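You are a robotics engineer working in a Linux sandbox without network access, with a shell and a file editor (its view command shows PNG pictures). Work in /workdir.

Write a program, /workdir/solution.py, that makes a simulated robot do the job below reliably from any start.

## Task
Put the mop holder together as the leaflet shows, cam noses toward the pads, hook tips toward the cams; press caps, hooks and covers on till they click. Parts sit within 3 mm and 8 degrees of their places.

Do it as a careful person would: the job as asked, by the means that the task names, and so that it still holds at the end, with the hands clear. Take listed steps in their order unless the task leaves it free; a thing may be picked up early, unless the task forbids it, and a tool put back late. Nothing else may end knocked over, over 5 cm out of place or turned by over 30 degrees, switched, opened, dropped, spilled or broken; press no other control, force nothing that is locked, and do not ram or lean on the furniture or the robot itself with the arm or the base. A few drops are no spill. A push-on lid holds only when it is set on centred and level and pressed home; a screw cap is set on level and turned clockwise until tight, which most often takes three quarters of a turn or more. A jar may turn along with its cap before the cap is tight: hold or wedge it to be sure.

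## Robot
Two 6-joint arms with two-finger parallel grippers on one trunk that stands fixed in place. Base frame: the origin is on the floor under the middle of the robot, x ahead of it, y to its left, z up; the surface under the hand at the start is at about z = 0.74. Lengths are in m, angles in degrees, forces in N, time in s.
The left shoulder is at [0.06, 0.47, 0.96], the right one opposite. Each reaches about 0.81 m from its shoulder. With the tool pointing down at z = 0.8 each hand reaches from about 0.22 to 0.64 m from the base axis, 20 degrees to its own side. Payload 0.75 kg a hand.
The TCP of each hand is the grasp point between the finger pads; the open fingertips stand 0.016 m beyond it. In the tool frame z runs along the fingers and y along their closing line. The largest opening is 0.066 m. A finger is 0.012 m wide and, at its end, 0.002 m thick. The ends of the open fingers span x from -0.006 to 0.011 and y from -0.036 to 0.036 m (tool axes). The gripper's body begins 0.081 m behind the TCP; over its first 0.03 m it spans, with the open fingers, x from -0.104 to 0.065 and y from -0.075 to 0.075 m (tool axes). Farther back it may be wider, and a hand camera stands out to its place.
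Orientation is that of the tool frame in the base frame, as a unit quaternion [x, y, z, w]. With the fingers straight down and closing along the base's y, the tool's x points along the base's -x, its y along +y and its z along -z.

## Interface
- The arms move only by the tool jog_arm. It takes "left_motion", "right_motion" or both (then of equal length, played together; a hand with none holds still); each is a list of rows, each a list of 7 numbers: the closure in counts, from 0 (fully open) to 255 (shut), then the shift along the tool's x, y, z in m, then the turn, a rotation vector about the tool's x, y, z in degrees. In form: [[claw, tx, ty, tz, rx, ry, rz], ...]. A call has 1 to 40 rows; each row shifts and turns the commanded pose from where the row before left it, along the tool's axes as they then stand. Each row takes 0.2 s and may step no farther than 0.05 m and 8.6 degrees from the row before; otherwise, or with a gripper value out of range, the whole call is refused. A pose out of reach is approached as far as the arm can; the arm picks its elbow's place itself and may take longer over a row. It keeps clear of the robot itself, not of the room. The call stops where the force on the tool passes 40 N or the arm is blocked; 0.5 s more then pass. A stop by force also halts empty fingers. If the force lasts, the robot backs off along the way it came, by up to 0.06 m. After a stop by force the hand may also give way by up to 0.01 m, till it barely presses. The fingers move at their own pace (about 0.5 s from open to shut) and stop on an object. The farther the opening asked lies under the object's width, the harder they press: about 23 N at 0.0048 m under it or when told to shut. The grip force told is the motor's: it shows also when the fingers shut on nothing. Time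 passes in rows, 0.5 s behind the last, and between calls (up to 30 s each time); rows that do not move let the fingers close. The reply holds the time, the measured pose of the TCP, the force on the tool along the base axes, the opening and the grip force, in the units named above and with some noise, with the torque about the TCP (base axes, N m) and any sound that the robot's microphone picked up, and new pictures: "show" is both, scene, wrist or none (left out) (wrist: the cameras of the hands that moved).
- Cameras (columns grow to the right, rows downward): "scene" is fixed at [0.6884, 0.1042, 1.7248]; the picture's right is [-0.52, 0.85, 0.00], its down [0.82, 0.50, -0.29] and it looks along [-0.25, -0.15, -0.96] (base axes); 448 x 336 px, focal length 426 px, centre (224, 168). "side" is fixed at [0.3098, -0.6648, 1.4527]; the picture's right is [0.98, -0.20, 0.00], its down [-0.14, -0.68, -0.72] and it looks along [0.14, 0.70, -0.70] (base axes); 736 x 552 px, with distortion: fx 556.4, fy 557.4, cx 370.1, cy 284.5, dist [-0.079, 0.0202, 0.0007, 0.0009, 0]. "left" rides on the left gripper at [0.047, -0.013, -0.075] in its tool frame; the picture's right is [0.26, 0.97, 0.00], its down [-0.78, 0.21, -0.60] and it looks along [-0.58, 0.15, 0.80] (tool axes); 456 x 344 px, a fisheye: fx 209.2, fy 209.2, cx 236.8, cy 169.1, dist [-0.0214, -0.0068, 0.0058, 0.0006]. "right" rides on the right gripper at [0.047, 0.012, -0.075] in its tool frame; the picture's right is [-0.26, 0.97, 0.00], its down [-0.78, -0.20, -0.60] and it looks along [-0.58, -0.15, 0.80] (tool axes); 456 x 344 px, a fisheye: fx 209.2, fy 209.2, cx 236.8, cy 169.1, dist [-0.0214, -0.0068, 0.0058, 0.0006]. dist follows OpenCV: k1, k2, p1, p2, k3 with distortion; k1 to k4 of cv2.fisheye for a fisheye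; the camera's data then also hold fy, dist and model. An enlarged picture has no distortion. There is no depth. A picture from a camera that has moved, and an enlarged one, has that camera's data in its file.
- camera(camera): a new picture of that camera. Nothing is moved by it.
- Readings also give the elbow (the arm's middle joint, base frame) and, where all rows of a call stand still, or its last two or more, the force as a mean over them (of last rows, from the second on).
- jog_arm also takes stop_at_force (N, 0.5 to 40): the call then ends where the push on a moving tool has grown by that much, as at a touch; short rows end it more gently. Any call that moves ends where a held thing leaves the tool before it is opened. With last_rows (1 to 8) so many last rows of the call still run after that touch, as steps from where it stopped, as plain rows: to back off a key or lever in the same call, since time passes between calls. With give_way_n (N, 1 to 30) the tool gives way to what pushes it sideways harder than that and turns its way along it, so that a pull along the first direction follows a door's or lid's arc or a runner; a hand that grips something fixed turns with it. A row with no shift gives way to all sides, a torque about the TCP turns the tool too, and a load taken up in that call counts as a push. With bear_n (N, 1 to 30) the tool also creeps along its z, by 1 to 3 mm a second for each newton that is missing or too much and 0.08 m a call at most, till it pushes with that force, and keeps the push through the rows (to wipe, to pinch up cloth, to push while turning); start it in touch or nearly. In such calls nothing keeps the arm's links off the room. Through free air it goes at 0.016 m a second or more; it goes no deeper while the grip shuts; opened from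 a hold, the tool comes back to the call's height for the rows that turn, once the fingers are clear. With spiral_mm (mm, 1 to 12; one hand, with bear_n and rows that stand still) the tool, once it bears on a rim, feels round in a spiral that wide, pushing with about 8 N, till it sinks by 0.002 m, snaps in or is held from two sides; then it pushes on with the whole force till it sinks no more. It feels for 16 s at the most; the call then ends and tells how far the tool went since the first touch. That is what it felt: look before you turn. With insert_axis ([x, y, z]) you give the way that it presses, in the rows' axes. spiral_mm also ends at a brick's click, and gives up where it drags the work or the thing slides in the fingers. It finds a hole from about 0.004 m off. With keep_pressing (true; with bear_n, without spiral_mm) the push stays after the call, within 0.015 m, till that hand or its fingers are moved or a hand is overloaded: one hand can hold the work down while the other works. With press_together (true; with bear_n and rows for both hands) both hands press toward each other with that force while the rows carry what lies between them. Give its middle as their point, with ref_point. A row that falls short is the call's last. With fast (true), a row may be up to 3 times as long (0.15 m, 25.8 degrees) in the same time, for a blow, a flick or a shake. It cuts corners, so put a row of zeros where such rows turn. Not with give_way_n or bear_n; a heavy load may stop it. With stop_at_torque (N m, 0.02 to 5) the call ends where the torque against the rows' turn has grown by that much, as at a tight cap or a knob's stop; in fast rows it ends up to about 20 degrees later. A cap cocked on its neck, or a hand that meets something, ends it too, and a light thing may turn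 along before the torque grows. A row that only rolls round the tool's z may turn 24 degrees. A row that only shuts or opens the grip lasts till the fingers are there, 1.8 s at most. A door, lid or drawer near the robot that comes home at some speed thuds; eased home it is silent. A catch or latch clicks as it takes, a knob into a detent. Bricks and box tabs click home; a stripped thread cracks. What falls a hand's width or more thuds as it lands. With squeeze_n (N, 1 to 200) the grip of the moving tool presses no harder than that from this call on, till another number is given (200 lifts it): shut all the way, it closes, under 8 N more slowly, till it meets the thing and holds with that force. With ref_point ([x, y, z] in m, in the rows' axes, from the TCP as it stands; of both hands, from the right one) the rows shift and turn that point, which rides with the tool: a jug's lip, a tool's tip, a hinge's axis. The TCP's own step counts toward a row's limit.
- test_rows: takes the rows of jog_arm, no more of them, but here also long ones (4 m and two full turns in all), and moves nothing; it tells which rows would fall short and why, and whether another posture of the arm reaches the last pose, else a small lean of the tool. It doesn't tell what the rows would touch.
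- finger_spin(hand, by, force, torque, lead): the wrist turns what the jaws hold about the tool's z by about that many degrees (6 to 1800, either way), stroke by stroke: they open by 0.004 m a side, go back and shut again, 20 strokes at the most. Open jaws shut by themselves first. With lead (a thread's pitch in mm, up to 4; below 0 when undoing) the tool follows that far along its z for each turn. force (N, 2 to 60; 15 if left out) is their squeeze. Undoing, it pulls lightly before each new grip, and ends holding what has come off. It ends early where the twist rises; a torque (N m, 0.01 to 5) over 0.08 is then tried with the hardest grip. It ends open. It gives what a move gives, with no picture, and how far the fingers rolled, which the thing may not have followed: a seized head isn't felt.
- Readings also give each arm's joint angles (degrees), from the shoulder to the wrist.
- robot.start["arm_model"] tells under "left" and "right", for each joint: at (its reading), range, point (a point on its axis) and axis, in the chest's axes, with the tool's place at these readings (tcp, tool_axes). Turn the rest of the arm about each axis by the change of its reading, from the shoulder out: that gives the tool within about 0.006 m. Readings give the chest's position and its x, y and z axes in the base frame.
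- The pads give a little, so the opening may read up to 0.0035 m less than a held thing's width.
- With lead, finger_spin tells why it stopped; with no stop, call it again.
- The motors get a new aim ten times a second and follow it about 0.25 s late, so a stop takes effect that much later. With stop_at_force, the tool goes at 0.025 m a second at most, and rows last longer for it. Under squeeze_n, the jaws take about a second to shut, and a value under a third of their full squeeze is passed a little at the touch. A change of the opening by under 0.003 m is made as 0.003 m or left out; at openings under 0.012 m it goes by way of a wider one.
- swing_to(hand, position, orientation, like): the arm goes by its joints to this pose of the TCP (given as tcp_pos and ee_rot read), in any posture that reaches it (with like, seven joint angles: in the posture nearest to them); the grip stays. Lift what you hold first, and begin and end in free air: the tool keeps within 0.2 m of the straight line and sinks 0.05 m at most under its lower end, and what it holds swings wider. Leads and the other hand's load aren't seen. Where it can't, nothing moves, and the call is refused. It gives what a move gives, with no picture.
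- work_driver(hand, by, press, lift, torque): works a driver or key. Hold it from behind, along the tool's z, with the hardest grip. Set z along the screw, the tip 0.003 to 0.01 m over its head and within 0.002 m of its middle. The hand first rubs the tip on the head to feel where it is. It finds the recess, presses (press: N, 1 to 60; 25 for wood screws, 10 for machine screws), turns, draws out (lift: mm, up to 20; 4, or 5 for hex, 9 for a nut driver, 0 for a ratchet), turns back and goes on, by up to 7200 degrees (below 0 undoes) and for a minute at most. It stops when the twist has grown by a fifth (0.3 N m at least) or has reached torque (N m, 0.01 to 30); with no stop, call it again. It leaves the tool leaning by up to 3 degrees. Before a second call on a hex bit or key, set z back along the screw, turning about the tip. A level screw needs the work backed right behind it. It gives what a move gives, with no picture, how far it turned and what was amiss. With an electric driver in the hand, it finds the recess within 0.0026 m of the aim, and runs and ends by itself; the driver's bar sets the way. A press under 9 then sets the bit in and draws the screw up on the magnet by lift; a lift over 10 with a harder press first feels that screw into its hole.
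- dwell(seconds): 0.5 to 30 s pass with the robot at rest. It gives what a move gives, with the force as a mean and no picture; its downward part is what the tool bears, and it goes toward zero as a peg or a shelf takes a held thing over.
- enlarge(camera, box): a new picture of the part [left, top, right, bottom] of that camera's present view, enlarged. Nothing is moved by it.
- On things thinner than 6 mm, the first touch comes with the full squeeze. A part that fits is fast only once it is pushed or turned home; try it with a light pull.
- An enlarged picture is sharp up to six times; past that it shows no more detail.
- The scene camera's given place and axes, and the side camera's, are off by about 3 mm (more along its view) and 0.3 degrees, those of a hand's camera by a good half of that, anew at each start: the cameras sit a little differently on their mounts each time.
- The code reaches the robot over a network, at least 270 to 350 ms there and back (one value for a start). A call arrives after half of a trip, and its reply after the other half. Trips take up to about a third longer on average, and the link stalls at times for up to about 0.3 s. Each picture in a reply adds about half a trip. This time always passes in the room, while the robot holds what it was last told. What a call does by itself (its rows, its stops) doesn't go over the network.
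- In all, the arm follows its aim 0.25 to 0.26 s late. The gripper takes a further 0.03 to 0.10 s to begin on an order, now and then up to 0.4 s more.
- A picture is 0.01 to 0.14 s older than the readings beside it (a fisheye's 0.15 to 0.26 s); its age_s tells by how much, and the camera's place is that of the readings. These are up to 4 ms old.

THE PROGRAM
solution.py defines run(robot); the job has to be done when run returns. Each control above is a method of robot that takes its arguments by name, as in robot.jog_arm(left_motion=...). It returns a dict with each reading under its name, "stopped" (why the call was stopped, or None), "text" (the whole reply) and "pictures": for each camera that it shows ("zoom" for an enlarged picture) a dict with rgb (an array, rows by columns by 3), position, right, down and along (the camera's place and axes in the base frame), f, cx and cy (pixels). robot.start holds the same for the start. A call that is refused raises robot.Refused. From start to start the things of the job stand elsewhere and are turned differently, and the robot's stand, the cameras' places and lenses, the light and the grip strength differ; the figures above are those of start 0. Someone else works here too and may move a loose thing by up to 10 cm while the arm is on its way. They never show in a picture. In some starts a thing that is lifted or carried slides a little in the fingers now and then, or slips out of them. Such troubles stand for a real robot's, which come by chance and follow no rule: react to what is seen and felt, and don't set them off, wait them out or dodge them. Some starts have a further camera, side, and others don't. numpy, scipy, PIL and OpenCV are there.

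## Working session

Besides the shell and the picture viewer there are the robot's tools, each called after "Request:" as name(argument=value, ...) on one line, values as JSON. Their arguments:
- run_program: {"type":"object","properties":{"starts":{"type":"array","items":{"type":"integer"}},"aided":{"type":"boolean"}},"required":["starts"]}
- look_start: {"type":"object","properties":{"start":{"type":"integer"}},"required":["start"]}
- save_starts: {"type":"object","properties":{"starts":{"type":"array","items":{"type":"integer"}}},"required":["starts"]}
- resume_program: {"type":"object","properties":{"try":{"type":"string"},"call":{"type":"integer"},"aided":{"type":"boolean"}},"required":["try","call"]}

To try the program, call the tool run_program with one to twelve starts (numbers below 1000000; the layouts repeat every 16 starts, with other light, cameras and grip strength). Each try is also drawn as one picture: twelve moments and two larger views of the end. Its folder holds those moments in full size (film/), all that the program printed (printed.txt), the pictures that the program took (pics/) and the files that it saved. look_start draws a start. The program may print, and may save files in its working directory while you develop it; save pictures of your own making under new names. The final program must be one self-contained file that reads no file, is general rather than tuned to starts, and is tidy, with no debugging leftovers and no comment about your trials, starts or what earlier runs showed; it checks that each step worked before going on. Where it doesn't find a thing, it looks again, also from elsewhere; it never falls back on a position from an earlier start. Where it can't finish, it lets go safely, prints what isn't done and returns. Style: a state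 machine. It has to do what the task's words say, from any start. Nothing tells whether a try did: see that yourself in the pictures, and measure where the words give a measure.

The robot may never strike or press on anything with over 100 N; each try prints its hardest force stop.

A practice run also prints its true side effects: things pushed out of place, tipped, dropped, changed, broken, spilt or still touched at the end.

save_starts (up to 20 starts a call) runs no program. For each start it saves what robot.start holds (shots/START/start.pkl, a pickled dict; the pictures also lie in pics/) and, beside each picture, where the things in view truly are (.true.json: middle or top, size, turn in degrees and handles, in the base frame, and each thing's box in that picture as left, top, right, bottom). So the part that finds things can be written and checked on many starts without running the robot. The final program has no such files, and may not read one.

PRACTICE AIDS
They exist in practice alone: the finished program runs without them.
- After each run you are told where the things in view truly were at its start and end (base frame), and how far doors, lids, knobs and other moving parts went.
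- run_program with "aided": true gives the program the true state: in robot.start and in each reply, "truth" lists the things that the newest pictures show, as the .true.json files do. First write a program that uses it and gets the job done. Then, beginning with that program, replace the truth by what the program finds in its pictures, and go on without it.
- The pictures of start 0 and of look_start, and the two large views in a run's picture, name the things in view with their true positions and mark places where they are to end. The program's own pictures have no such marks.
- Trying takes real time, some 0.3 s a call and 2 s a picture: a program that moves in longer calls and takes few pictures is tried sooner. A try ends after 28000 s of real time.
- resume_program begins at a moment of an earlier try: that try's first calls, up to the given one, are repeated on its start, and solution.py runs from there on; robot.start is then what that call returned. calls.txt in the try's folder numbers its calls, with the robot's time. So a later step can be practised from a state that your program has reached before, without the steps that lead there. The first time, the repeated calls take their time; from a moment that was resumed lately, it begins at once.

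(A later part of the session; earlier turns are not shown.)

```bash
cd /workdir && cat dev/s70_seeing.py dev/rec.py dev/drops.py dev/ed.py
```

```text
# ---------------------------------------------------------------------------
# Finding the rail and the parts in pictures
# ---------------------------------------------------------------------------

def spot_rail(view):
    """A rough pose of the rail: the grey bar with wood all round it."""
    cell = 4 * MM
    x, y = np.meshgrid(np.arange(0.05, 1.0, cell), np.arange(-0.7, 0.7, cell))
    ground = np.dstack([x, y, np.full_like(x, BOARD_LEVEL + 8 * MM)])
    pixels = view.project(ground)
    rgb = sample(view.smooth, pixels)
    warmth = tint(rgb) @ (0, 1, -1)
    lit = view.shows(pixels) & (rgb.mean(-1) > 0.4 * np.percentile(rgb.mean(-1), 85))
    greyness = (np.clip((0.1 - warmth) / 0.06, -1, 1) * lit).astype(np.float32)
    offsets = np.dstack(np.meshgrid(*[np.arange(-60, 61) * cell] * 2))
    found = []
    for yaw in range(-180, 0, 3):
        outside = (np.abs(offsets @ rot("z", yaw)[:2, :2]) - RAIL.points[:, :2].max(0)).max(-1)
        bar, ring = outside < -2 * MM, (outside > 6 * MM) & (outside < 36 * MM)
        score = cv2.filter2D(greyness, -1, bar / bar.sum() - ring / ring.sum(), borderType=cv2.BORDER_CONSTANT)
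        found.append((score.max(), pose(rot("z", yaw), ground.reshape(-1, 3)[score.argmax()] - 8 * MM * UP)))
    score, T = max(found, key=lambda pair: pair[0])
    return T if score > 0.7 else None


def measure_rail(view, rough, covariance, hand=(), fitted=()):
    """The rail's pose, either way round, or None where its edges aren't there. fitted: parts in its frame."""
    fits = [fit_shape(view, RAIL, T, covariance, hand, [(BENCH, T), *((shape, T @ at) for shape, at in fitted)], 6000)
            for T in (rough, rough @ pose(rot("z", 180)))]
    fit = max(fits, key=lambda fit: fit.count)
    return fit.T if fit.support > 0.6 and fit.count > 100 else None


def locate_rail(robot, camera, covariance):
    """The rail's level pose by a camera at rest: spotted in its whole view, measured in an enlarged one."""
    view = View(robot.camera(camera=camera)["pictures"][camera])
    rough = spot_rail(view)
    if rough is None:
        return None
    box = view.box(view.project(rough[:3, 3]), np.ptp(view.project(apply(rough, RAIL.points)), axis=0) / 2 + 12)
    T = measure_rail(View(robot.enlarge(camera=camera, box=box)["pictures"]["zoom"]), rough, covariance)
    return None if T is None else pose(rot("z", np.arctan2(T[1, 0], T[0, 0]) / DEG), T[:3, 3])


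def fix_hand(arm, view, rail, resting, held=()):
    """Corrects the arm's calibration, and the view's pose, by where the view shows the rail."""
    A = adjoint(inv(rail) @ arm.hand)
    doubt = A @ (arm.calibration.doubt(arm.joints) + spread(0.8, 0.3)) @ A.T
    trials = 5000 if np.trace(doubt[3:, 3:]) > DEG ** 2 else 900
    fit = fit_shape(view, RAIL, rail, doubt, [*arm.bodies(), *held], resting, trials)
    if fit.support < 0.6 or fit.count < 40:
        return False
    information = fit.information + 0.05 * np.linalg.inv(doubt)
    apparent = fit.T @ from_twist(np.linalg.solve(information, fit.pull))
    covariance = np.linalg.inv(A.T @ information @ A) * (1 + fit.count / 60) + spread(0.1, 0.05)
    arm.calibration.learn(arm.joints, rail @ inv(apparent) @ arm.hand, covariance)
    view.T = arm.hand @ arm.mount
    return True


def fix_mount(arm, view):
    """Corrects where the camera sits on the hand by where the view shows the fingers."""
    hand = arm.hand
    backdrop = (Shape(block(WOOD, 4000, 4000, -10, 0)), pose(p=BOARD_LEVEL * UP))
    fit = fit_shape(view, finger_shape(arm.gap), hand, spread(1.5, 0.1), [backdrop, arm.bodies()[1]])
    if fit.support > 0.6:
        arm.mount = inv(fit.T) @ view.T
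        arm.calibration.values[18:] += to_twist(inv(hand) @ fit.T)


def balance_white(arm, view, rail):
    """Sets the gains of the hand's camera so that the rail looks grey."""
    pixels = np.dstack(np.meshgrid(*[np.arange(4, size - 4, 4) for size in view.size]))
    owner = cast([(RAIL, rail), *arm.bodies()], view.T[:3, 3], view.rays(pixels.reshape(-1, 2)))[2]
    gains = GREY / np.median(sample(view.smooth, pixels).reshape(-1, 3)[owner == 0], 0)
    arm.white = arm.white * gains / gains.mean()


def grown(mask, pixels):
    disc = cv2.getStructuringElement(cv2.MORPH_ELLIPSE, (2 * int(pixels) + 1,) * 2)
    return cv2.dilate(mask.astype(np.uint8), disc) > 0


def colour_masks(view):
    _, red, blue = np.moveaxis(tint(view.smooth), -1, 0)
    level = view.smooth.mean(-1)
    yellowish = blue < -0.06 - 0.2 * red
    masks = {CAM: (red > 0.155) & yellowish,
             COVER: (red > 0.1) & (red + blue > 0.075) & ~yellowish,
             CAP: (red < -0.05) & (red + blue < -0.15),
             HOOK: (blue > 0.03) & (blue - red > 0.08)}
    masks[PAD] = (level < 0.52 * np.percentile(level, 75)) & (red - blue < 0.115) & ~np.any(list(masks.values()), 0)
    return masks


@dataclass(eq=False)
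class Sighting:
    kind: Kind
    T: np.ndarray
    overlap: float   # of its outline with its colour
    support: float   # of its edges
    shown: float     # share of it that isn't hidden
    information: np.ndarray   # of a twist in its own frame

    @property
    def merit(self):
        return self.overlap + 0.5 * self.support + 0.25 * self.shown

    @property
    def sound(self):
        return self.overlap > 0.66 and self.support > 0.45 and self.shown > 0.35

    @property
    def centre(self):
        return apply(self.T, self.kind.shape.centre)

    def weighed_against(self, expected, covariance):
        """The likeliest pose, given an expected one, and the chi square of their difference."""
        twist = to_twist(inv(expected) @ self.T)
        doubt = covariance + about(self.kind, self.T, spread(0.4, 0.7))
        surprise = np.linalg.solve(np.eye(6) + self.information @ doubt, self.information @ twist)
        return expected @ from_twist(covariance @ surprise), twist @ surprise

    def is_near(self, other):
        return self.kind is other.kind and np.linalg.norm(self.centre - other.centre) < 20 * MM


class Scene:
    """One picture, with what is known to be in it: the rail, the bench and the hand."""

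    def __init__(self, view, rail, bench, hand, located):
        self.view, self.bench, self.level = view, bench, bench[2, 3]
        self.located = located   # whether the camera's pose was measured in this very picture
        self.fixed = [(RAIL, rail), (BENCH, bench), *hand]
        self.masks = colour_masks(view)
        coarse = np.dstack(np.meshgrid(*[np.linspace(1, size - 2, size // 3) for size in view.size]))
        _, colour, owner = cast(self.fixed, view.T[:3, 3], view.rays(coarse.reshape(-1, 2)))
        dark = ((owner < 0) | (colour.max(1) < 60)).astype(np.uint8).reshape(coarse.shape[:2])
        self.dark_anyway = grown(cv2.resize(dark, tuple(view.size), interpolation=cv2.INTER_NEAREST), 6)

    def evidence(self, kind):
        """For each pixel: 1 for the kind's colour, 0 where something may hide it, else -1."""
        own = self.masks[kind] & ~self.dark_anyway if kind is PAD else self.masks[kind]
        return np.where(own, 1, np.where(np.any(list(self.masks.values()), 0), 0, -1)).astype(np.float32)

    def silhouette(self, shape, T, corner, size, scale=1.0):
        canvas = np.zeros(tuple(size[::-1]), np.float32)
        for solid in shape.solids:
            pixels = (self.view.project(apply(T, solid.points)) - corner) * scale
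            cv2.fillConvexPoly(canvas, cv2.convexHull(np.rint(pixels * 8).astype(np.int32)), 1.0, shift=3)
        return canvas

    def examine(self, kind, guess, covariance, others=(), evidence=None, trials=900):
        """Fits a part from a guess and rates the outcome."""
        view = self.view
        evidence = self.evidence(kind) if evidence is None else evidence
        fit = fit_shape(view, kind.shape, guess, covariance, [*self.fixed, *others], trials=trials)
        outline = view.project(apply(fit.T, kind.shape.points))
        step = max(1.0, np.sqrt(np.prod(np.ptp(outline, axis=0))) / 30)
        rim = 5 * MM * view.scale_at(fit.T[:3, 3])
        grid = np.dstack(np.meshgrid(*map(np.arange, outline.min(0) - rim, outline.max(0) + rim, (step, step))))
        rays, eye, part = view.rays(grid.reshape(-1, 2)), view.T[:3, 3], (kind.shape, fit.T)
        whole, visible = (cast(bodies, eye, rays)[2].reshape(grid.shape[:2]) == 0
                          for bodies in ([part], [part, *self.fixed]))
        seen = sample(evidence, grid) * view.shows(grid, 0)
        right, wrong = np.sum(seen[visible] > 0.3), np.sum(seen[visible] < -0.3)
        stray = np.sum(seen[grown(whole, rim / step) & ~whole] > 0.3)
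        redundancy = 1 + fit.count * (0.08 * MM * view.scale_at(fit.T[:3, 3])) ** 2
        return Sighting(kind, fit.T, right / max(right + wrong + stray, 1), fit.support,
                        (right + wrong) / max(whole.sum(), 1), fit.information / redundancy)

    def ground_levels(self, points):
        eye = points.mean(0) + 5 * UP
        rays = unit(points - eye)
        levels = eye[2] + cast(self.fixed[:2], eye, rays)[0] * rays[:, 2]
        return np.clip(levels, self.level - 9 * MM, self.level + 18 * MM)

    def unrest(self, sighting):
        """A handicap for a pose in which a part would float, sink in or topple."""
        points = apply(sighting.T, surface_points(sighting.kind.shape, 3 * MM))
        heights = points[:, 2] - self.ground_levels(points)
        feet = (points - sighting.centre)[heights < heights.min() + 2.5 * MM, :2] / MM
        overhang = -cv2.pointPolygonTest(cv2.convexHull(feet.astype(np.float32)), (0, 0), True)
        return min(0.025 * (max(abs(heights.min()) / MM - 2.5, 0) + max(overhang, 0)), 0.25)

    def footings(self, spot, radius):
        """How the ground round a spot may bear a part: (lean, level) pairs, one only where it is even."""
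        around = unit(circle(1, 0))
        levels = self.ground_levels(np.vstack([spot, spot + (radius + 3 * MM) * around]))
        axis = unit(np.cross(levels[1:] @ around, UP))
        leans = (18, 36) if np.ptp(levels) > 2 * MM else ()
        return [(UPRIGHT, levels[0])] + [(Rotation.from_rotvec(lean * DEG * axis).as_matrix(), levels.min())
                                         for lean in leans]

    def lying_guesses(self, kind, middle, footings, evidence):
        """Ways to lie on the ground that explain the kind's colour round a pixel, with their handicaps."""
        view = self.view
        cell = 0.7 * MM
        scale = 1 / (cell * view.scale_at(view.on_level(middle, footings[0][1])))
        size = np.full(2, int(3.2 * kind.shape.radius / cell))
        searched = middle + (np.dstack(np.meshgrid(*[np.arange(2 * size[0])] * 2)) - size) / scale
        patch = np.maximum(sample(evidence, searched) * view.shows(searched, 0) - 0.1, -0.7)
        guesses = []
        for rest, (lean, level) in itertools.product(kind.rests, footings):
            found = []
            for yaw in range(0, 360 // (len(kind.turns) if abs(rest[2, 2]) > 0.9 else 1), 15):
                R = lean @ rot("z", yaw) @ rest
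                height = apply(kind.lying(R, np.zeros(3), level), kind.shape.centre)[2]
                T = kind.lying(R, view.on_level(middle, height), level)
                template = self.silhouette(kind.shape, T, middle - size / scale / 2, size, scale)
                _, score, _, at = cv2.minMaxLoc(cv2.matchTemplate(patch, template, cv2.TM_CCORR))
                handicap = 0.05 * (rest is not kind.rests[0]) + 0.02 * (lean is not UPRIGHT)
                centre = view.on_level(middle + (at - size / 2) / scale, height)
                found.append((score * (1 - handicap), handicap, lean is not UPRIGHT, kind.lying(R, centre, level)))
            found.sort(key=lambda guess: -guess[0])
            turned_round = [guess for guess in found if np.trace(guess[3][:3, :3].T @ found[0][3][:3, :3]) < 0]
            guesses += found[:1] + turned_round[:1]
        best = max(guess[0] for guess in guesses)
        return [guess[1:] for guess in guesses if guess[0] > max(0, 0.7 * best)]

    def explain(self, kind, blob, evidence, expected, others):
        """The best account of a blob: a part where one is expected, or lying flat, or leaning."""
        view, tried = self.view, []
        for T, covariance in expected:
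            outline = self.silhouette(kind.shape, T, 0, view.size)
            if outline[blob].sum() > 0.2 * max(min(outline.sum(), blob.sum()), 1):
                tried.append((self.examine(kind, T, covariance, others, evidence), -0.03))
        middle = np.argwhere(blob).mean(0)[::-1]
        footings = self.footings(view.on_level(middle, self.level + 8 * MM), kind.shape.radius)
        for handicap, leans, T in self.lying_guesses(kind, middle, footings, evidence):
            along_view = np.r_[view.rays(middle), 0, 0, 0] * (5 if leans else 2) * MM
            doubt = spread((2, 2, 0.5), (6, 6, 7) if leans else (0.6, 0.6, 7)) + np.outer(along_view, along_view)
            sighting = self.examine(kind, T, about(kind, T, doubt), others, evidence, 400)
            tried.append((sighting, handicap + self.unrest(sighting)))
        if not tried:
            return None
        best = max(tried, key=lambda pair: pair[0].merit - pair[1])[0]
        if 0.5 < best.overlap < 0.85:
            leaning = self.examine(kind, best.T, about(kind, best.T, spread(3, 15)), others, evidence, 3000)
            return leaning if leaning.merit > best.merit + 0.12 else best
        return best

    def faces(self, T):
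        return angle_between(T[:3, 3] - self.view.T[:3, 3], self.view.rays(self.view.size / 2)) < 45

    def lacks(self, kind, T):
        """Whether the picture shows clearly that there is no part at this pose."""
        if not self.faces(T):
            return False
        inside = self.evidence(kind)[self.silhouette(kind.shape, T, 0, self.view.size) > 0]
        enough = (12 * MM * self.view.scale_at(T[:3, 3])) ** 2
        return np.sum(inside < 0) > max(enough, 3 * np.sum(inside >= 0))

    def find(self, kind, expected=(), others=()):
        """Sightings of a kind's parts, but for the others. expected: (pose, covariance) pairs worth a try."""
        view, evidence, sightings = self.view, self.evidence(kind), []
        for shape, T in others:
            if shape is kind.shape and self.faces(T):
                known = grown(self.silhouette(shape, T, 0, view.size), 3 * MM * view.scale_at(T[:3, 3]))
                evidence[known & (evidence > 0)] = 0
        unexplained = cv2.morphologyEx((evidence > 0).astype(np.uint8), cv2.MORPH_OPEN, np.ones((3, 3)))
        for _ in range(16):
            count, labels, stats, middles = cv2.connectedComponentsWithStats(unexplained)
            spots = view.on_level(middles, self.level + 8 * MM)
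            areas = stats[:, cv2.CC_STAT_AREA] / np.array([view.scale_at(spot) for spot in spots]) ** 2
            wanted = on_bench(self.bench, spots) & (areas > (11 * MM) ** 2) & (np.arange(count) > 0)
            if not wanted.any():
                break
            blob = labels == np.argmax(areas * wanted)
            best = self.explain(kind, blob, evidence, expected, others)
            if best and best.sound and on_bench(self.bench, best.centre):
                sightings.append(best)
                covered = grown(self.silhouette(kind.shape, best.T, 0, view.size), 2)
                evidence[covered & (evidence > 0)] = 0
                blob = covered if (covered & blob).any() else blob
            unexplained[blob] = 0
        return sightings


def about(kind, T, covariance):
    """A covariance about a part's centre along the base's axes, as one of its own twist."""
    A = adjoint(pose(T[:3, :3].T, kind.shape.centre))
    return A @ covariance @ A.T


def on_bench(bench, points):
    """Whether points are over the board or the strip of table round it."""
    local = apply(inv(bench), points)[..., :2]
    return np.all((local > BOARD_LOW - 42 * MM) & (local < BOARD_HIGH + (40 * MM, 15 * MM)), -1)


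# ---- development recorder ----
import pickle as _pickle, time as _time, traceback as _tb
_LOG = []
_STATE = dict(call=0, pic=0, clock=0.0, truth=None)
def note(tag, **kw):
    import copy
    _LOG.append(dict(tag=tag, call=_STATE['call'], **copy.deepcopy(kw)))
class _Recorder:
    def __init__(s, robot):
        s._r = robot; s.start = robot.start; s.Refused = robot.Refused
        _LOG.append(dict(tag='start', call=0, r=s._strip(robot.start)))
    def _strip(s, r):
        o = {k: v for k, v in r.items() if k != 'pictures'}
        o['pictures'] = {c: {a: (b if a != 'rgb' else cv2.imencode('.webp', np.ascontiguousarray(b), [cv2.IMWRITE_WEBP_QUALITY, 101])[1] if False else cv2.imencode('.png', np.ascontiguousarray(b))[1]) for a, b in p.items()} for c, p in (r.get('pictures') or {}).items()}
        return o
    def __getattr__(s, name):
        f = getattr(s._r, name)
        def g(**kw):
            r = f(**kw); _STATE['call'] += 1; _STATE['clock'] = r.get('clock', _STATE['clock'])
            if r.get('stopped') or r.get('heard'): say('    HEARD %s STOP %s' % (r.get('heard'), r.get('stopped')))
            if r.get('truth'): _STATE['truth'] = r['truth']
            _LOG.append(dict(tag='call', call=_STATE['call'], name=name, kw=kw, r=s._strip(r)))
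            return r
        return g
_run = run
def run(robot):
    try: _run(_Recorder(robot))
    except Exception: _tb.print_exc(); print(_tb.format_exc())
    finally: _pickle.dump(_LOG, open('log.pkl', 'wb'))
_OUT = []
def _fmt(k, v):
    if k in ('change', 'error'): return '%s=[%s]' % (k[:3], ' '.join('%.1f' % x for x in v * np.repeat([1000, 1 / DEG], 3)))
    if k in ('gap', 'width', 'depth', 'height'): return '%s=%.1f' % (k, v * 1000)
    if k == 'seen': return 'o%.2f s%.2f v%.2f' % (v.overlap, v.support, v.shown)
    if isinstance(v, np.ndarray): return '%s=[%s]' % (k, ' '.join('%.1f' % x for x in v.ravel()))
    if isinstance(v, float): return '%s=%.2f' % (k, v)
    return '%s=%s' % (k, v)
def say(text):
    with open('trace.txt', 'a') as f: f.write('%4d %4.0fs %s\n' % (_STATE['call'], _STATE['clock'], text))
def trace(tag, scene=None, **kw):
    say('    ' + tag + ' ' + ' '.join(_fmt(k, v) for k, v in kw.items()))
    if scene is not None and kw.get('seen') is not None:
        note('seen', what=tag, kind=kw['seen'].kind.name, T=kw['seen'].T)
if 'Assembly' in globals():
    _step = Assembly.step
    def _step2(s, state):
        extra = ''
        if state.__name__ == 'approach':
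            p = s.plan; H0 = s.part.T @ p.grasp; H = p.goal @ p.grasp
            tl = lambda H: np.degrees(np.arctan2(-H[2, 0], -H[2, 2]))
            extra = '%s at %s -> %s %s c%.1f w%.0f tilt %.0f>%.0f q%s' % (s.part.kind.name, (apply(inv(s.work.rail), s.part.centre) * 1000).round(), '%.0f' % (apply(inv(s.work.rail), s.seat.T[:3, 3])[0] * 1000) + ('' if p.final else ' STOPOVER'), p.arm.side, p.cost, p.width * 1000, tl(H0), tl(H), p.arm.calibration.joints(H).round())
        say(state.__name__.upper() + ' ' + extra)
        return _step(s, state)
    Assembly.step = _step2
    _look_at = Assembly.look_at
    def _look2(s, *a, **k):
        h0 = s.arm.hand; d = s.arm.calibration.doubt(s.arm.joints)
        sc = _look_at(s, *a, **k)
        note('look', side=s.arm.side, joints=s.arm.joints, hand0=h0, doubt=d, hand=s.arm.hand, mount=s.arm.mount, white=s.arm.white, gap=s.arm.gap, rail=s.work.rail, held=s.held, kind=s.part and s.part.kind.name,
             loose=[(p.kind.name, p.T) for p in s.work.loose], seated=[(p.kind.name, p.T) for p in s.work.seats if p.filled])
        say('      fix ' + _fmt('change', to_twist(inv(h0) @ s.arm.hand))) if np.abs(h0 - s.arm.hand).max() > 0 else None
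        return sc
    Assembly.look_at = _look2
import io as _io, base64 as _b64, zlib as _zlib
def _snapshot(job, state):
    class P(_pickle.Pickler):
        def persistent_id(s, o):
            if isinstance(o, Kind): return ('global', o.name.upper())
            if isinstance(o, type) and globals().get(o.__name__) is o and o.__name__ != 'Rotation': return ('global', o.__name__)
            if o is job.robot: return ('robot', None)
            if isinstance(o, np.ndarray) and o.size > 20000: return ('none', None)
    f = _io.BytesIO(); P(f).dump((job, state)); return _b64.b64encode(_zlib.compress(f.getvalue())).decode()
def _restore(text, robot):
    class Un(_pickle.Unpickler):
        def persistent_load(s, p): return globals()[p[1]] if p[0] == 'global' else robot if p[0] == 'robot' else None
    return Un(_io.BytesIO(_zlib.decompress(_b64.b64decode(text)))).load()
if 'Assembly' in globals():
    def _step3(s, state):
        _LOG.append(dict(tag='snap', call=_STATE['call'], state=state.__name__, text=_snapshot(s, state.__name__)))
        return _step2(s, state)
    Assembly.step = _step3

# ---- development only: opens the fingers in mid-air now and then ----
_rng = np.random.default_rng()
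_DROP = dict(p=0.22, n=0)
def _carry_with_drop(self, _carry=Assembly.carry):
    if _rng.random() > _DROP['p'] or _DROP['n'] >= 5: return _carry(self)
    arm = self.arm; real = arm.robot; share = _rng.uniform(0.1, 1.0); kind = self.part.kind.name
    class Dropper:
        def jog_arm(s, **kw):
            (key, rows), = kw.items()
            if len(rows) < 6: return real.jog_arm(**kw)
            n = max(1, int(share * min(len(rows), 34))); wide = max(0, int(255 * (1 - (arm.gap + 0.010) / 0.066)))
            _DROP['n'] += 1; trace('DROP', kind=kind)
            r = real.jog_arm(**{key: rows[:n] + [[wide] + [0] * 6] * 3 + [[255] + [0] * 6] * 2})
            return dict(r, stopped='induced drop')
    arm.robot = Dropper()
    try: return _carry(self)
    finally: arm.robot = real
_carry_with_drop.__name__ = 'carry'
Assembly.carry = _carry_with_drop
def sub(f,a,b,n=1):
    s=open(f).read();assert s.count(a)>=1,(f,a);
    if n==1: assert s.count(a)==1,(f,a,s.count(a))
    open(f,'w').write(s.replace(a,b))
def between(f,a,b,new):
    s=open(f).read();i=s.index(a);j=s.index(b,i+1);open(f,'w').write(s[:i]+new+s[j:])
```

```bash
cd /workdir && cat dev/lib.py dev/res.py dev/ev.sh dev/tw.sh dev/snaps.py dev/at.py dev/v8.py; ls; ls runs 2>/dev/null | tail -12
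```

```text
import glob,json,pickle,time,os,sys
trace=lambda *a,**k:None
for f in sorted(glob.glob('/workdir/dev/s[0-9]*_*.py')): exec(compile(open(f).read(),f,'exec'))
from util import load,save,montage
np.set_printoptions(precision=2,suppress=True,linewidth=200)
U=np.array([1000]*3+[1/DEG]*3)
NAMES={'grip cam':CAM,'grip pad':PAD,'cam cap':CAP,'tool hook':HOOK,'screw cover':COVER}
def truth(s):
    T={}
    for c in ['scene','side','left','right']:
        for x in json.load(open(f'/workdir/shots/{s}/pics/000_{c}.true.json'))['things']:
            if x['name'] in NAMES: T[(x['name'],tuple(x['centre']))]=x
    h=max([k[1] for k in T if k[0]=='tool hook'],key=lambda c:c[1])
    rail=pose(rot('z',-90),(h[0]+0.095,h[1]+0.18,0.749));out=[]
    for x in T.values():
        k=NAMES[x['name']];R=rot('z',x['yaw'])
        if x['tilt']>60: R=R@rot('y',90)
        out.append((k,pose(R,x['centre']-R@k.shape.centre),x))
    return rail,out
def overlay(view,bodies,others=(),k=2):
    im=cv2.resize(np.clip(view.rgb,0,255).astype(np.uint8),None,fx=k,fy=k,interpolation=cv2.INTER_CUBIC)
    for i,(s,T) in enumerate(bodies):
        e=visible_edges(view,s,T,list(others)+[b for j,b in enumerate(bodies) if j!=i],5)
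        for p in e.pixels: cv2.circle(im,tuple(((p*k+(k-1)/2)*16).round().astype(int)),10,(255,0,255) if s is RAIL else (0,255,255),-1,cv2.LINE_AA,4)
    return im
def readlog(run):
    d=glob.glob(f'/workdir/runs/{run}*')[0]
    L=pickle.load(open(d+'/log.pkl','rb'))
    return L
def pic(p):
    p=dict(p);p['rgb']=cv2.imdecode(p['rgb'],1);return p
def pics(L): return [(e['call'],c,pic(p)) for e in L if 'r' in e for c,p in e['r']['pictures'].items()]
def mkview(rgb,T,focal,middle):
    v=View(dict(rgb=rgb,right=T[:3,0],down=T[:3,1],along=T[:3,2],position=T[:3,3],f=focal[0],cx=middle[0]+.5,cy=middle[1]+.5));return v
def crop(view,bodies,point,half=45,size=270,others=()):
    k=max(1,int(round(size/2/half)));im=overlay(view,bodies,others,k);u=view.project(np.asarray(point))*k
    return cv2.resize(cv2.getRectSubPix(im,(2*half*k,2*half*k),(float(u[0]),float(u[1]))),(size,size),interpolation=cv2.INTER_AREA)
# res.py RUN call [experiment.py] : solution.py that restores the state at that call; experiment(job, state) or go on
import sys,pickle,glob,os
d=glob.glob(f'/workdir/runs/{sys.argv[1]}*')[0];c=int(sys.argv[2])
S=[e for e in pickle.load(open(d+'/log.pkl','rb')) if e['tag']=='snap' and e['call']==c]
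e=S[0 if os.environ.get('FIRST') else -1];print([x['state'] for x in S])
os.system('sh /workdir/dev/build.sh')
x=open(sys.argv[3]).read() if len(sys.argv)>3 else ''
open('/workdir/solution.py','a').write('''
def go_on(job, state, until=lambda job, state: False):
    while state is not None and not until(job, state): state = job.step(state)
    return state
def experiment(job, state):
    go_on(job, state); job.finish()
'''+x+f'''
def _run(robot):
    job, state = _restore({e["text"]!r}, robot)
    _STATE['call'] = {c}
    experiment(job, getattr(job, state))
''')
# ev.sh RUN a b : events only
awk -v a=${2:-0} -v b=${3:-9999} '$1>=a && $1<=b' /workdir/runs/$1*/trace.txt | grep -E "APPROACH|DROP|MAKE_ROOM|REFIND|BAD|TURN|MISS|STOPPED|rail |PRESS${4:+|$4}" | grep -v "induced" | cut -c1-4,11-150 | sed 's/  */ /g; s/\. / /g; s/\.\]/]/g; s/ q\[.*//; s/APPROACH/A/; s/STOPOVER/S/; s/kind=//; s/ at / /' | awk '{k=$0; sub(/^ *[0-9]+ /,"",k); if(k==p){n++} else {if(n)printf "(x%d)",n+1; n=0; printf "|%s", $0}; p=k} END{if(n)printf "(x%d)",n+1; print ""}'
# tw.sh RUN a b : compact trace window
sh /workdir/dev/tr.sh $1 "CHECK_HOLD|LIFT${4:+|$4}" | awk -v a=$2 -v b=$3 '$1>=a && $1<=b' | cut -c1-130 | sed 's/ 0.0 0.0 0.0\]/]/' | awk '/ease/{printf "%s ", substr($0, index($0,"e[")+1); next} {print}'
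import sys,glob,re
for d in sorted(glob.glob(f'/workdir/runs/{sys.argv[1]}*')):
    o=[];k=None;st=None;pend=False
    for l in open(d+'/trace.txt'):
        w=l.split()
        if w[2]=='APPROACH': k=w[3]
        if w[2] in('INSERT','PRESS'): st=w[2][0]
        if w[2]=='PRESS': o.append('P')
        if w[2]=='MISS': o.append('miss-'+k)
        if w[2]=='BAD': o.append('BAD-'+k)
        if w[2] in('RECOVER','SEARCH','TURN','MAKE_ROOM'): o.append(w[2]+'@'+w[0])
        if 'HEARD' in l and 'STOP None' not in l: o.append('STOP')
        if 'HEARD' in l and 'HEARD None' not in l: pend=w[3]
        if pend and w[2] in('push','ease','in'):
            m=re.search(r'newtons=(\d+) height=(\S+) force=\[(.*)\]',l);o.append('%s:%s%s'%(k,'' if pend=='snap' else pend,(m.group(1)+'/'+m.group(3).split()[-1]) if m else w[2]));pend=False
    print(d.split('/')[-1],' '.join(o))
from show import *
# at.py RUN:call:x,y,z ... crops round a point of the rail's frame
ims=[];C={}
for a in sys.argv[1:]:
    run,c,p=a.split(':');S=C.setdefault(run,None) or scenes(run);C[run]=S;e=S[int(c)];v=e['view'];v.rgb=255*(v.rgb/255)**0.7
    ims.append(crop(v,[],apply(e['rail'],np.array(eval(p))*MM),int(os.environ.get('H',60)),230));cv2.putText(ims[-1],run[-2:]+'@'+c,(3,14),0,.5,(255,255,0))
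n=min(4,len(ims));ims+=[0*ims[0]]*(-len(ims)%n)
cv2.imwrite('/tmp/a.png',np.vstack([np.hstack(ims[i:i+n]) for i in range(0,len(ims),n)])[...,::-1])
from show import *
F=pose(p=PAD.shape.centre)@pose(rot('x',180))@pose(p=-PAD.shape.centre);ims=[]
for run in sys.argv[1:]:
  for c,e in scenes(run).items():
    sc=None
    for k,T,w in e['seen']:
        if k is PAD and abs(T[2,2])<0.5:
            sc=Scene(e['view'],e['rail'],e['rail'],e['hb'],True)
            a,b=(sc.examine(PAD,X,about(PAD,X,spread(1,1)),trials=400) for X in(T,T@F))
            print(run,c,w,'%.2f %.2f | %.2f %.2f'%(a.overlap,a.support,b.overlap,b.support))
            v=e['view'];v.rgb=255*(v.rgb/255)**0.5;ims.append(crop(v,[(PAD.shape,a.T)],a.centre,90,230))
cv2.imwrite('/tmp/a.png',np.hstack(ims[:5])[...,::-1])
__pycache__
dev
pics
runs
shots
solution.py
start0
020_start57
020_start58
020_start59
020_start61
020_start62
020_start63
021_start64
021_start66
021_start67
021_start70
021_start73
021_start76
```

```bash
cd /workdir && cat dev/show.py; for s in 64 76 67; do sh dev/ev.sh 021_start$s | cut -c1-1500; echo; done
```

```text
from lib import *
def scenes(run):
    L=readlog(run);P={c:p for c,_,p in pics(L)};out={}
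    for e in L:
        if e['tag']=='look':
            v=View(P[e['call']],e['white']);v.T=e['hand']@e['mount'];e['view']=v;e['seen']=[];out[e['call']]=e
            e['hb']=[(finger_shape(e['gap']),e['hand']),(palm_shape(e['gap']),e['hand'])]
            K={k.name:k for k in KINDS};e['sb']=[(K[n].shape,T) for n,T in e['seated']];e['K']=K.get(e['kind'])
        if e['tag']=='seen' and e['call'] in out: out[e['call']]['seen'].append(({k.name:k for k in KINDS}[e['kind']],e['T'],e['what']))
    return out
if __name__=='__main__':
    S=scenes(sys.argv[1]);ims=[];half=int(os.environ.get('H',110));size=int(os.environ.get('S',280))
    for c in map(int,sys.argv[2:]):
        e=S[c];v=e['view']
        if os.environ.get('G'): v.rgb=255*(v.rgb/255)**0.6
        if e['seen']: k,T,_=e['seen'][0];ims.append(crop(v,[(k.shape,T) for k,T,_ in e['seen']],apply(T,k.shape.centre),half,size,e['hb']+[(RAIL,e['rail']),(BENCH,e['rail'])]))
        else: ims.append(cv2.resize(np.clip(v.rgb,0,255).astype(np.uint8),(size,size),interpolation=cv2.INTER_AREA))
        cv2.putText(ims[-1],str(c),(3,14),0,.5,(255,255,0))
    n=min(4,len(ims));ims+=[0*ims[0]]*(-len(ims)%n)
    cv2.imwrite('/tmp/a.png',np.vstack([np.hstack(ims[i:i+n]) for i in range(0,len(ims),n)])[...,::-1])
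| 40 A cap [-114 72 7] -> -120 S left c14.0 w21 tilt 25>25| 67 A cam [-279 -113 11] -> -20 left c11.2 w28 tilt 35>35| 104 A cam [-238 -30 11] -> 80 S left c10.3 w28 tilt 0>0| 131 A cam [ -30 -160 12] -> 80 right c5.3 w28 tilt 5>5| 172 A cam [-300 -47 12] -> -120 left c6.4 w28 tilt -15>-15| 212 A pad [ 116 -108 14] -> -67 left c12.5 w12 tilt 40>40| 248 A pad [129 75 14] -> 33 right c5.8 w36 tilt 15>15| 287 A pad [228 81 14] -> 133 right c5.2 w36 tilt -0>0| 302 DROP pad| 307 A pad [173 48 22] -> 133 right c5.9 w12 tilt -2>10| 321 DROP pad| 326 MAKE_ROOM (x5)

| 40 A cam [-256 77 12] -> 80 S left c10.2 w28 tilt 0>0| 54 DROP cam| 59 A cam [-324 -24 11] -> 80 S left c10.2 w28 tilt 0>0| 84 A cam [-100 -110 12] -> 80 right c5.2 w28 tilt 0>0| 125 A cam [-342 99 11] -> -20 S left c10.3 w28 tilt -0>0| 141 DROP cam| 146 A cam [-297 61 12] -> -20 S left c10.2 w28 tilt 0>0| 170 A cam [-100 -110 12] -> -20 right c5.1 w28 tilt 0>0| 211 A cam [-211 13 16] -> -120 S right c24.0 w39 tilt 54>-35| 214 A cam [-212 15 13] -> -120 S right c27.9 w39 tilt 50>-40| 229 DROP cam| 234 MAKE_ROOM (x5)

| 40 A pad [104 81 14] -> -67 S left c19.6 w12 tilt -45>-45| 43 A pad [104 81 13] -> -67 S left c20.2 w12 tilt -48>-50| 57 DROP pad| 62 A cam [-324 107 12] -> 80 left c9.1 w28 tilt 30>30| 99 A cam [-242 29 12] -> -20 left c5.9 w28 tilt -10>-10| 127 MISS (x2)| 164 A cam [-259 115 12] -> -120 left c5.5 w28 tilt -5>-5| 194 MISS | 216 A pad [ 135 -141 15] -> 133 right c8.5 w36 tilt -30>-30| 255 A pad [ 56 -86 17] -> 33 left c6.8 w36 tilt 25>25| 261 A pad [308 102 14] -> 33 S right c12.2 w36 tilt 15>15| 291 A pad [ 90 -140 14] -> 33 left c6.8 w36 tilt 25>25| 329 A pad [ 56 -87 15] -> -67 S left c24.7 w36 tilt 5>5| 332 A pad [ 56 -86 13] -> -67 left c5.1 w36 tilt -0>0| 370 BAD SEAT | 376 A pad [-64 13 23] ->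 -67 left c5.3 w36 tilt -5>5| 382 MAKE_ROOM | 382 A hook [240 -95 33] -> -120 S left c29.2 w8 tilt 55>-35| 409 A pad [242 -98 32] -> -67 S right c18.1 w12 tilt -15>60| 415 A pad [304 -98 33] -> -67 S right c28.8 w12 tilt -53>-25| 418 MAKE_ROOM | 422 A pad [-51 11 28] -> -67 S left c24.5 w36 tilt -2>50| 427 A pad [-60 13 26] -> -67 left c9.5 w36 tilt -48>35| 430 A pad [-58 15 25] -> -67 left c8.0 w36 tilt -1>40
```

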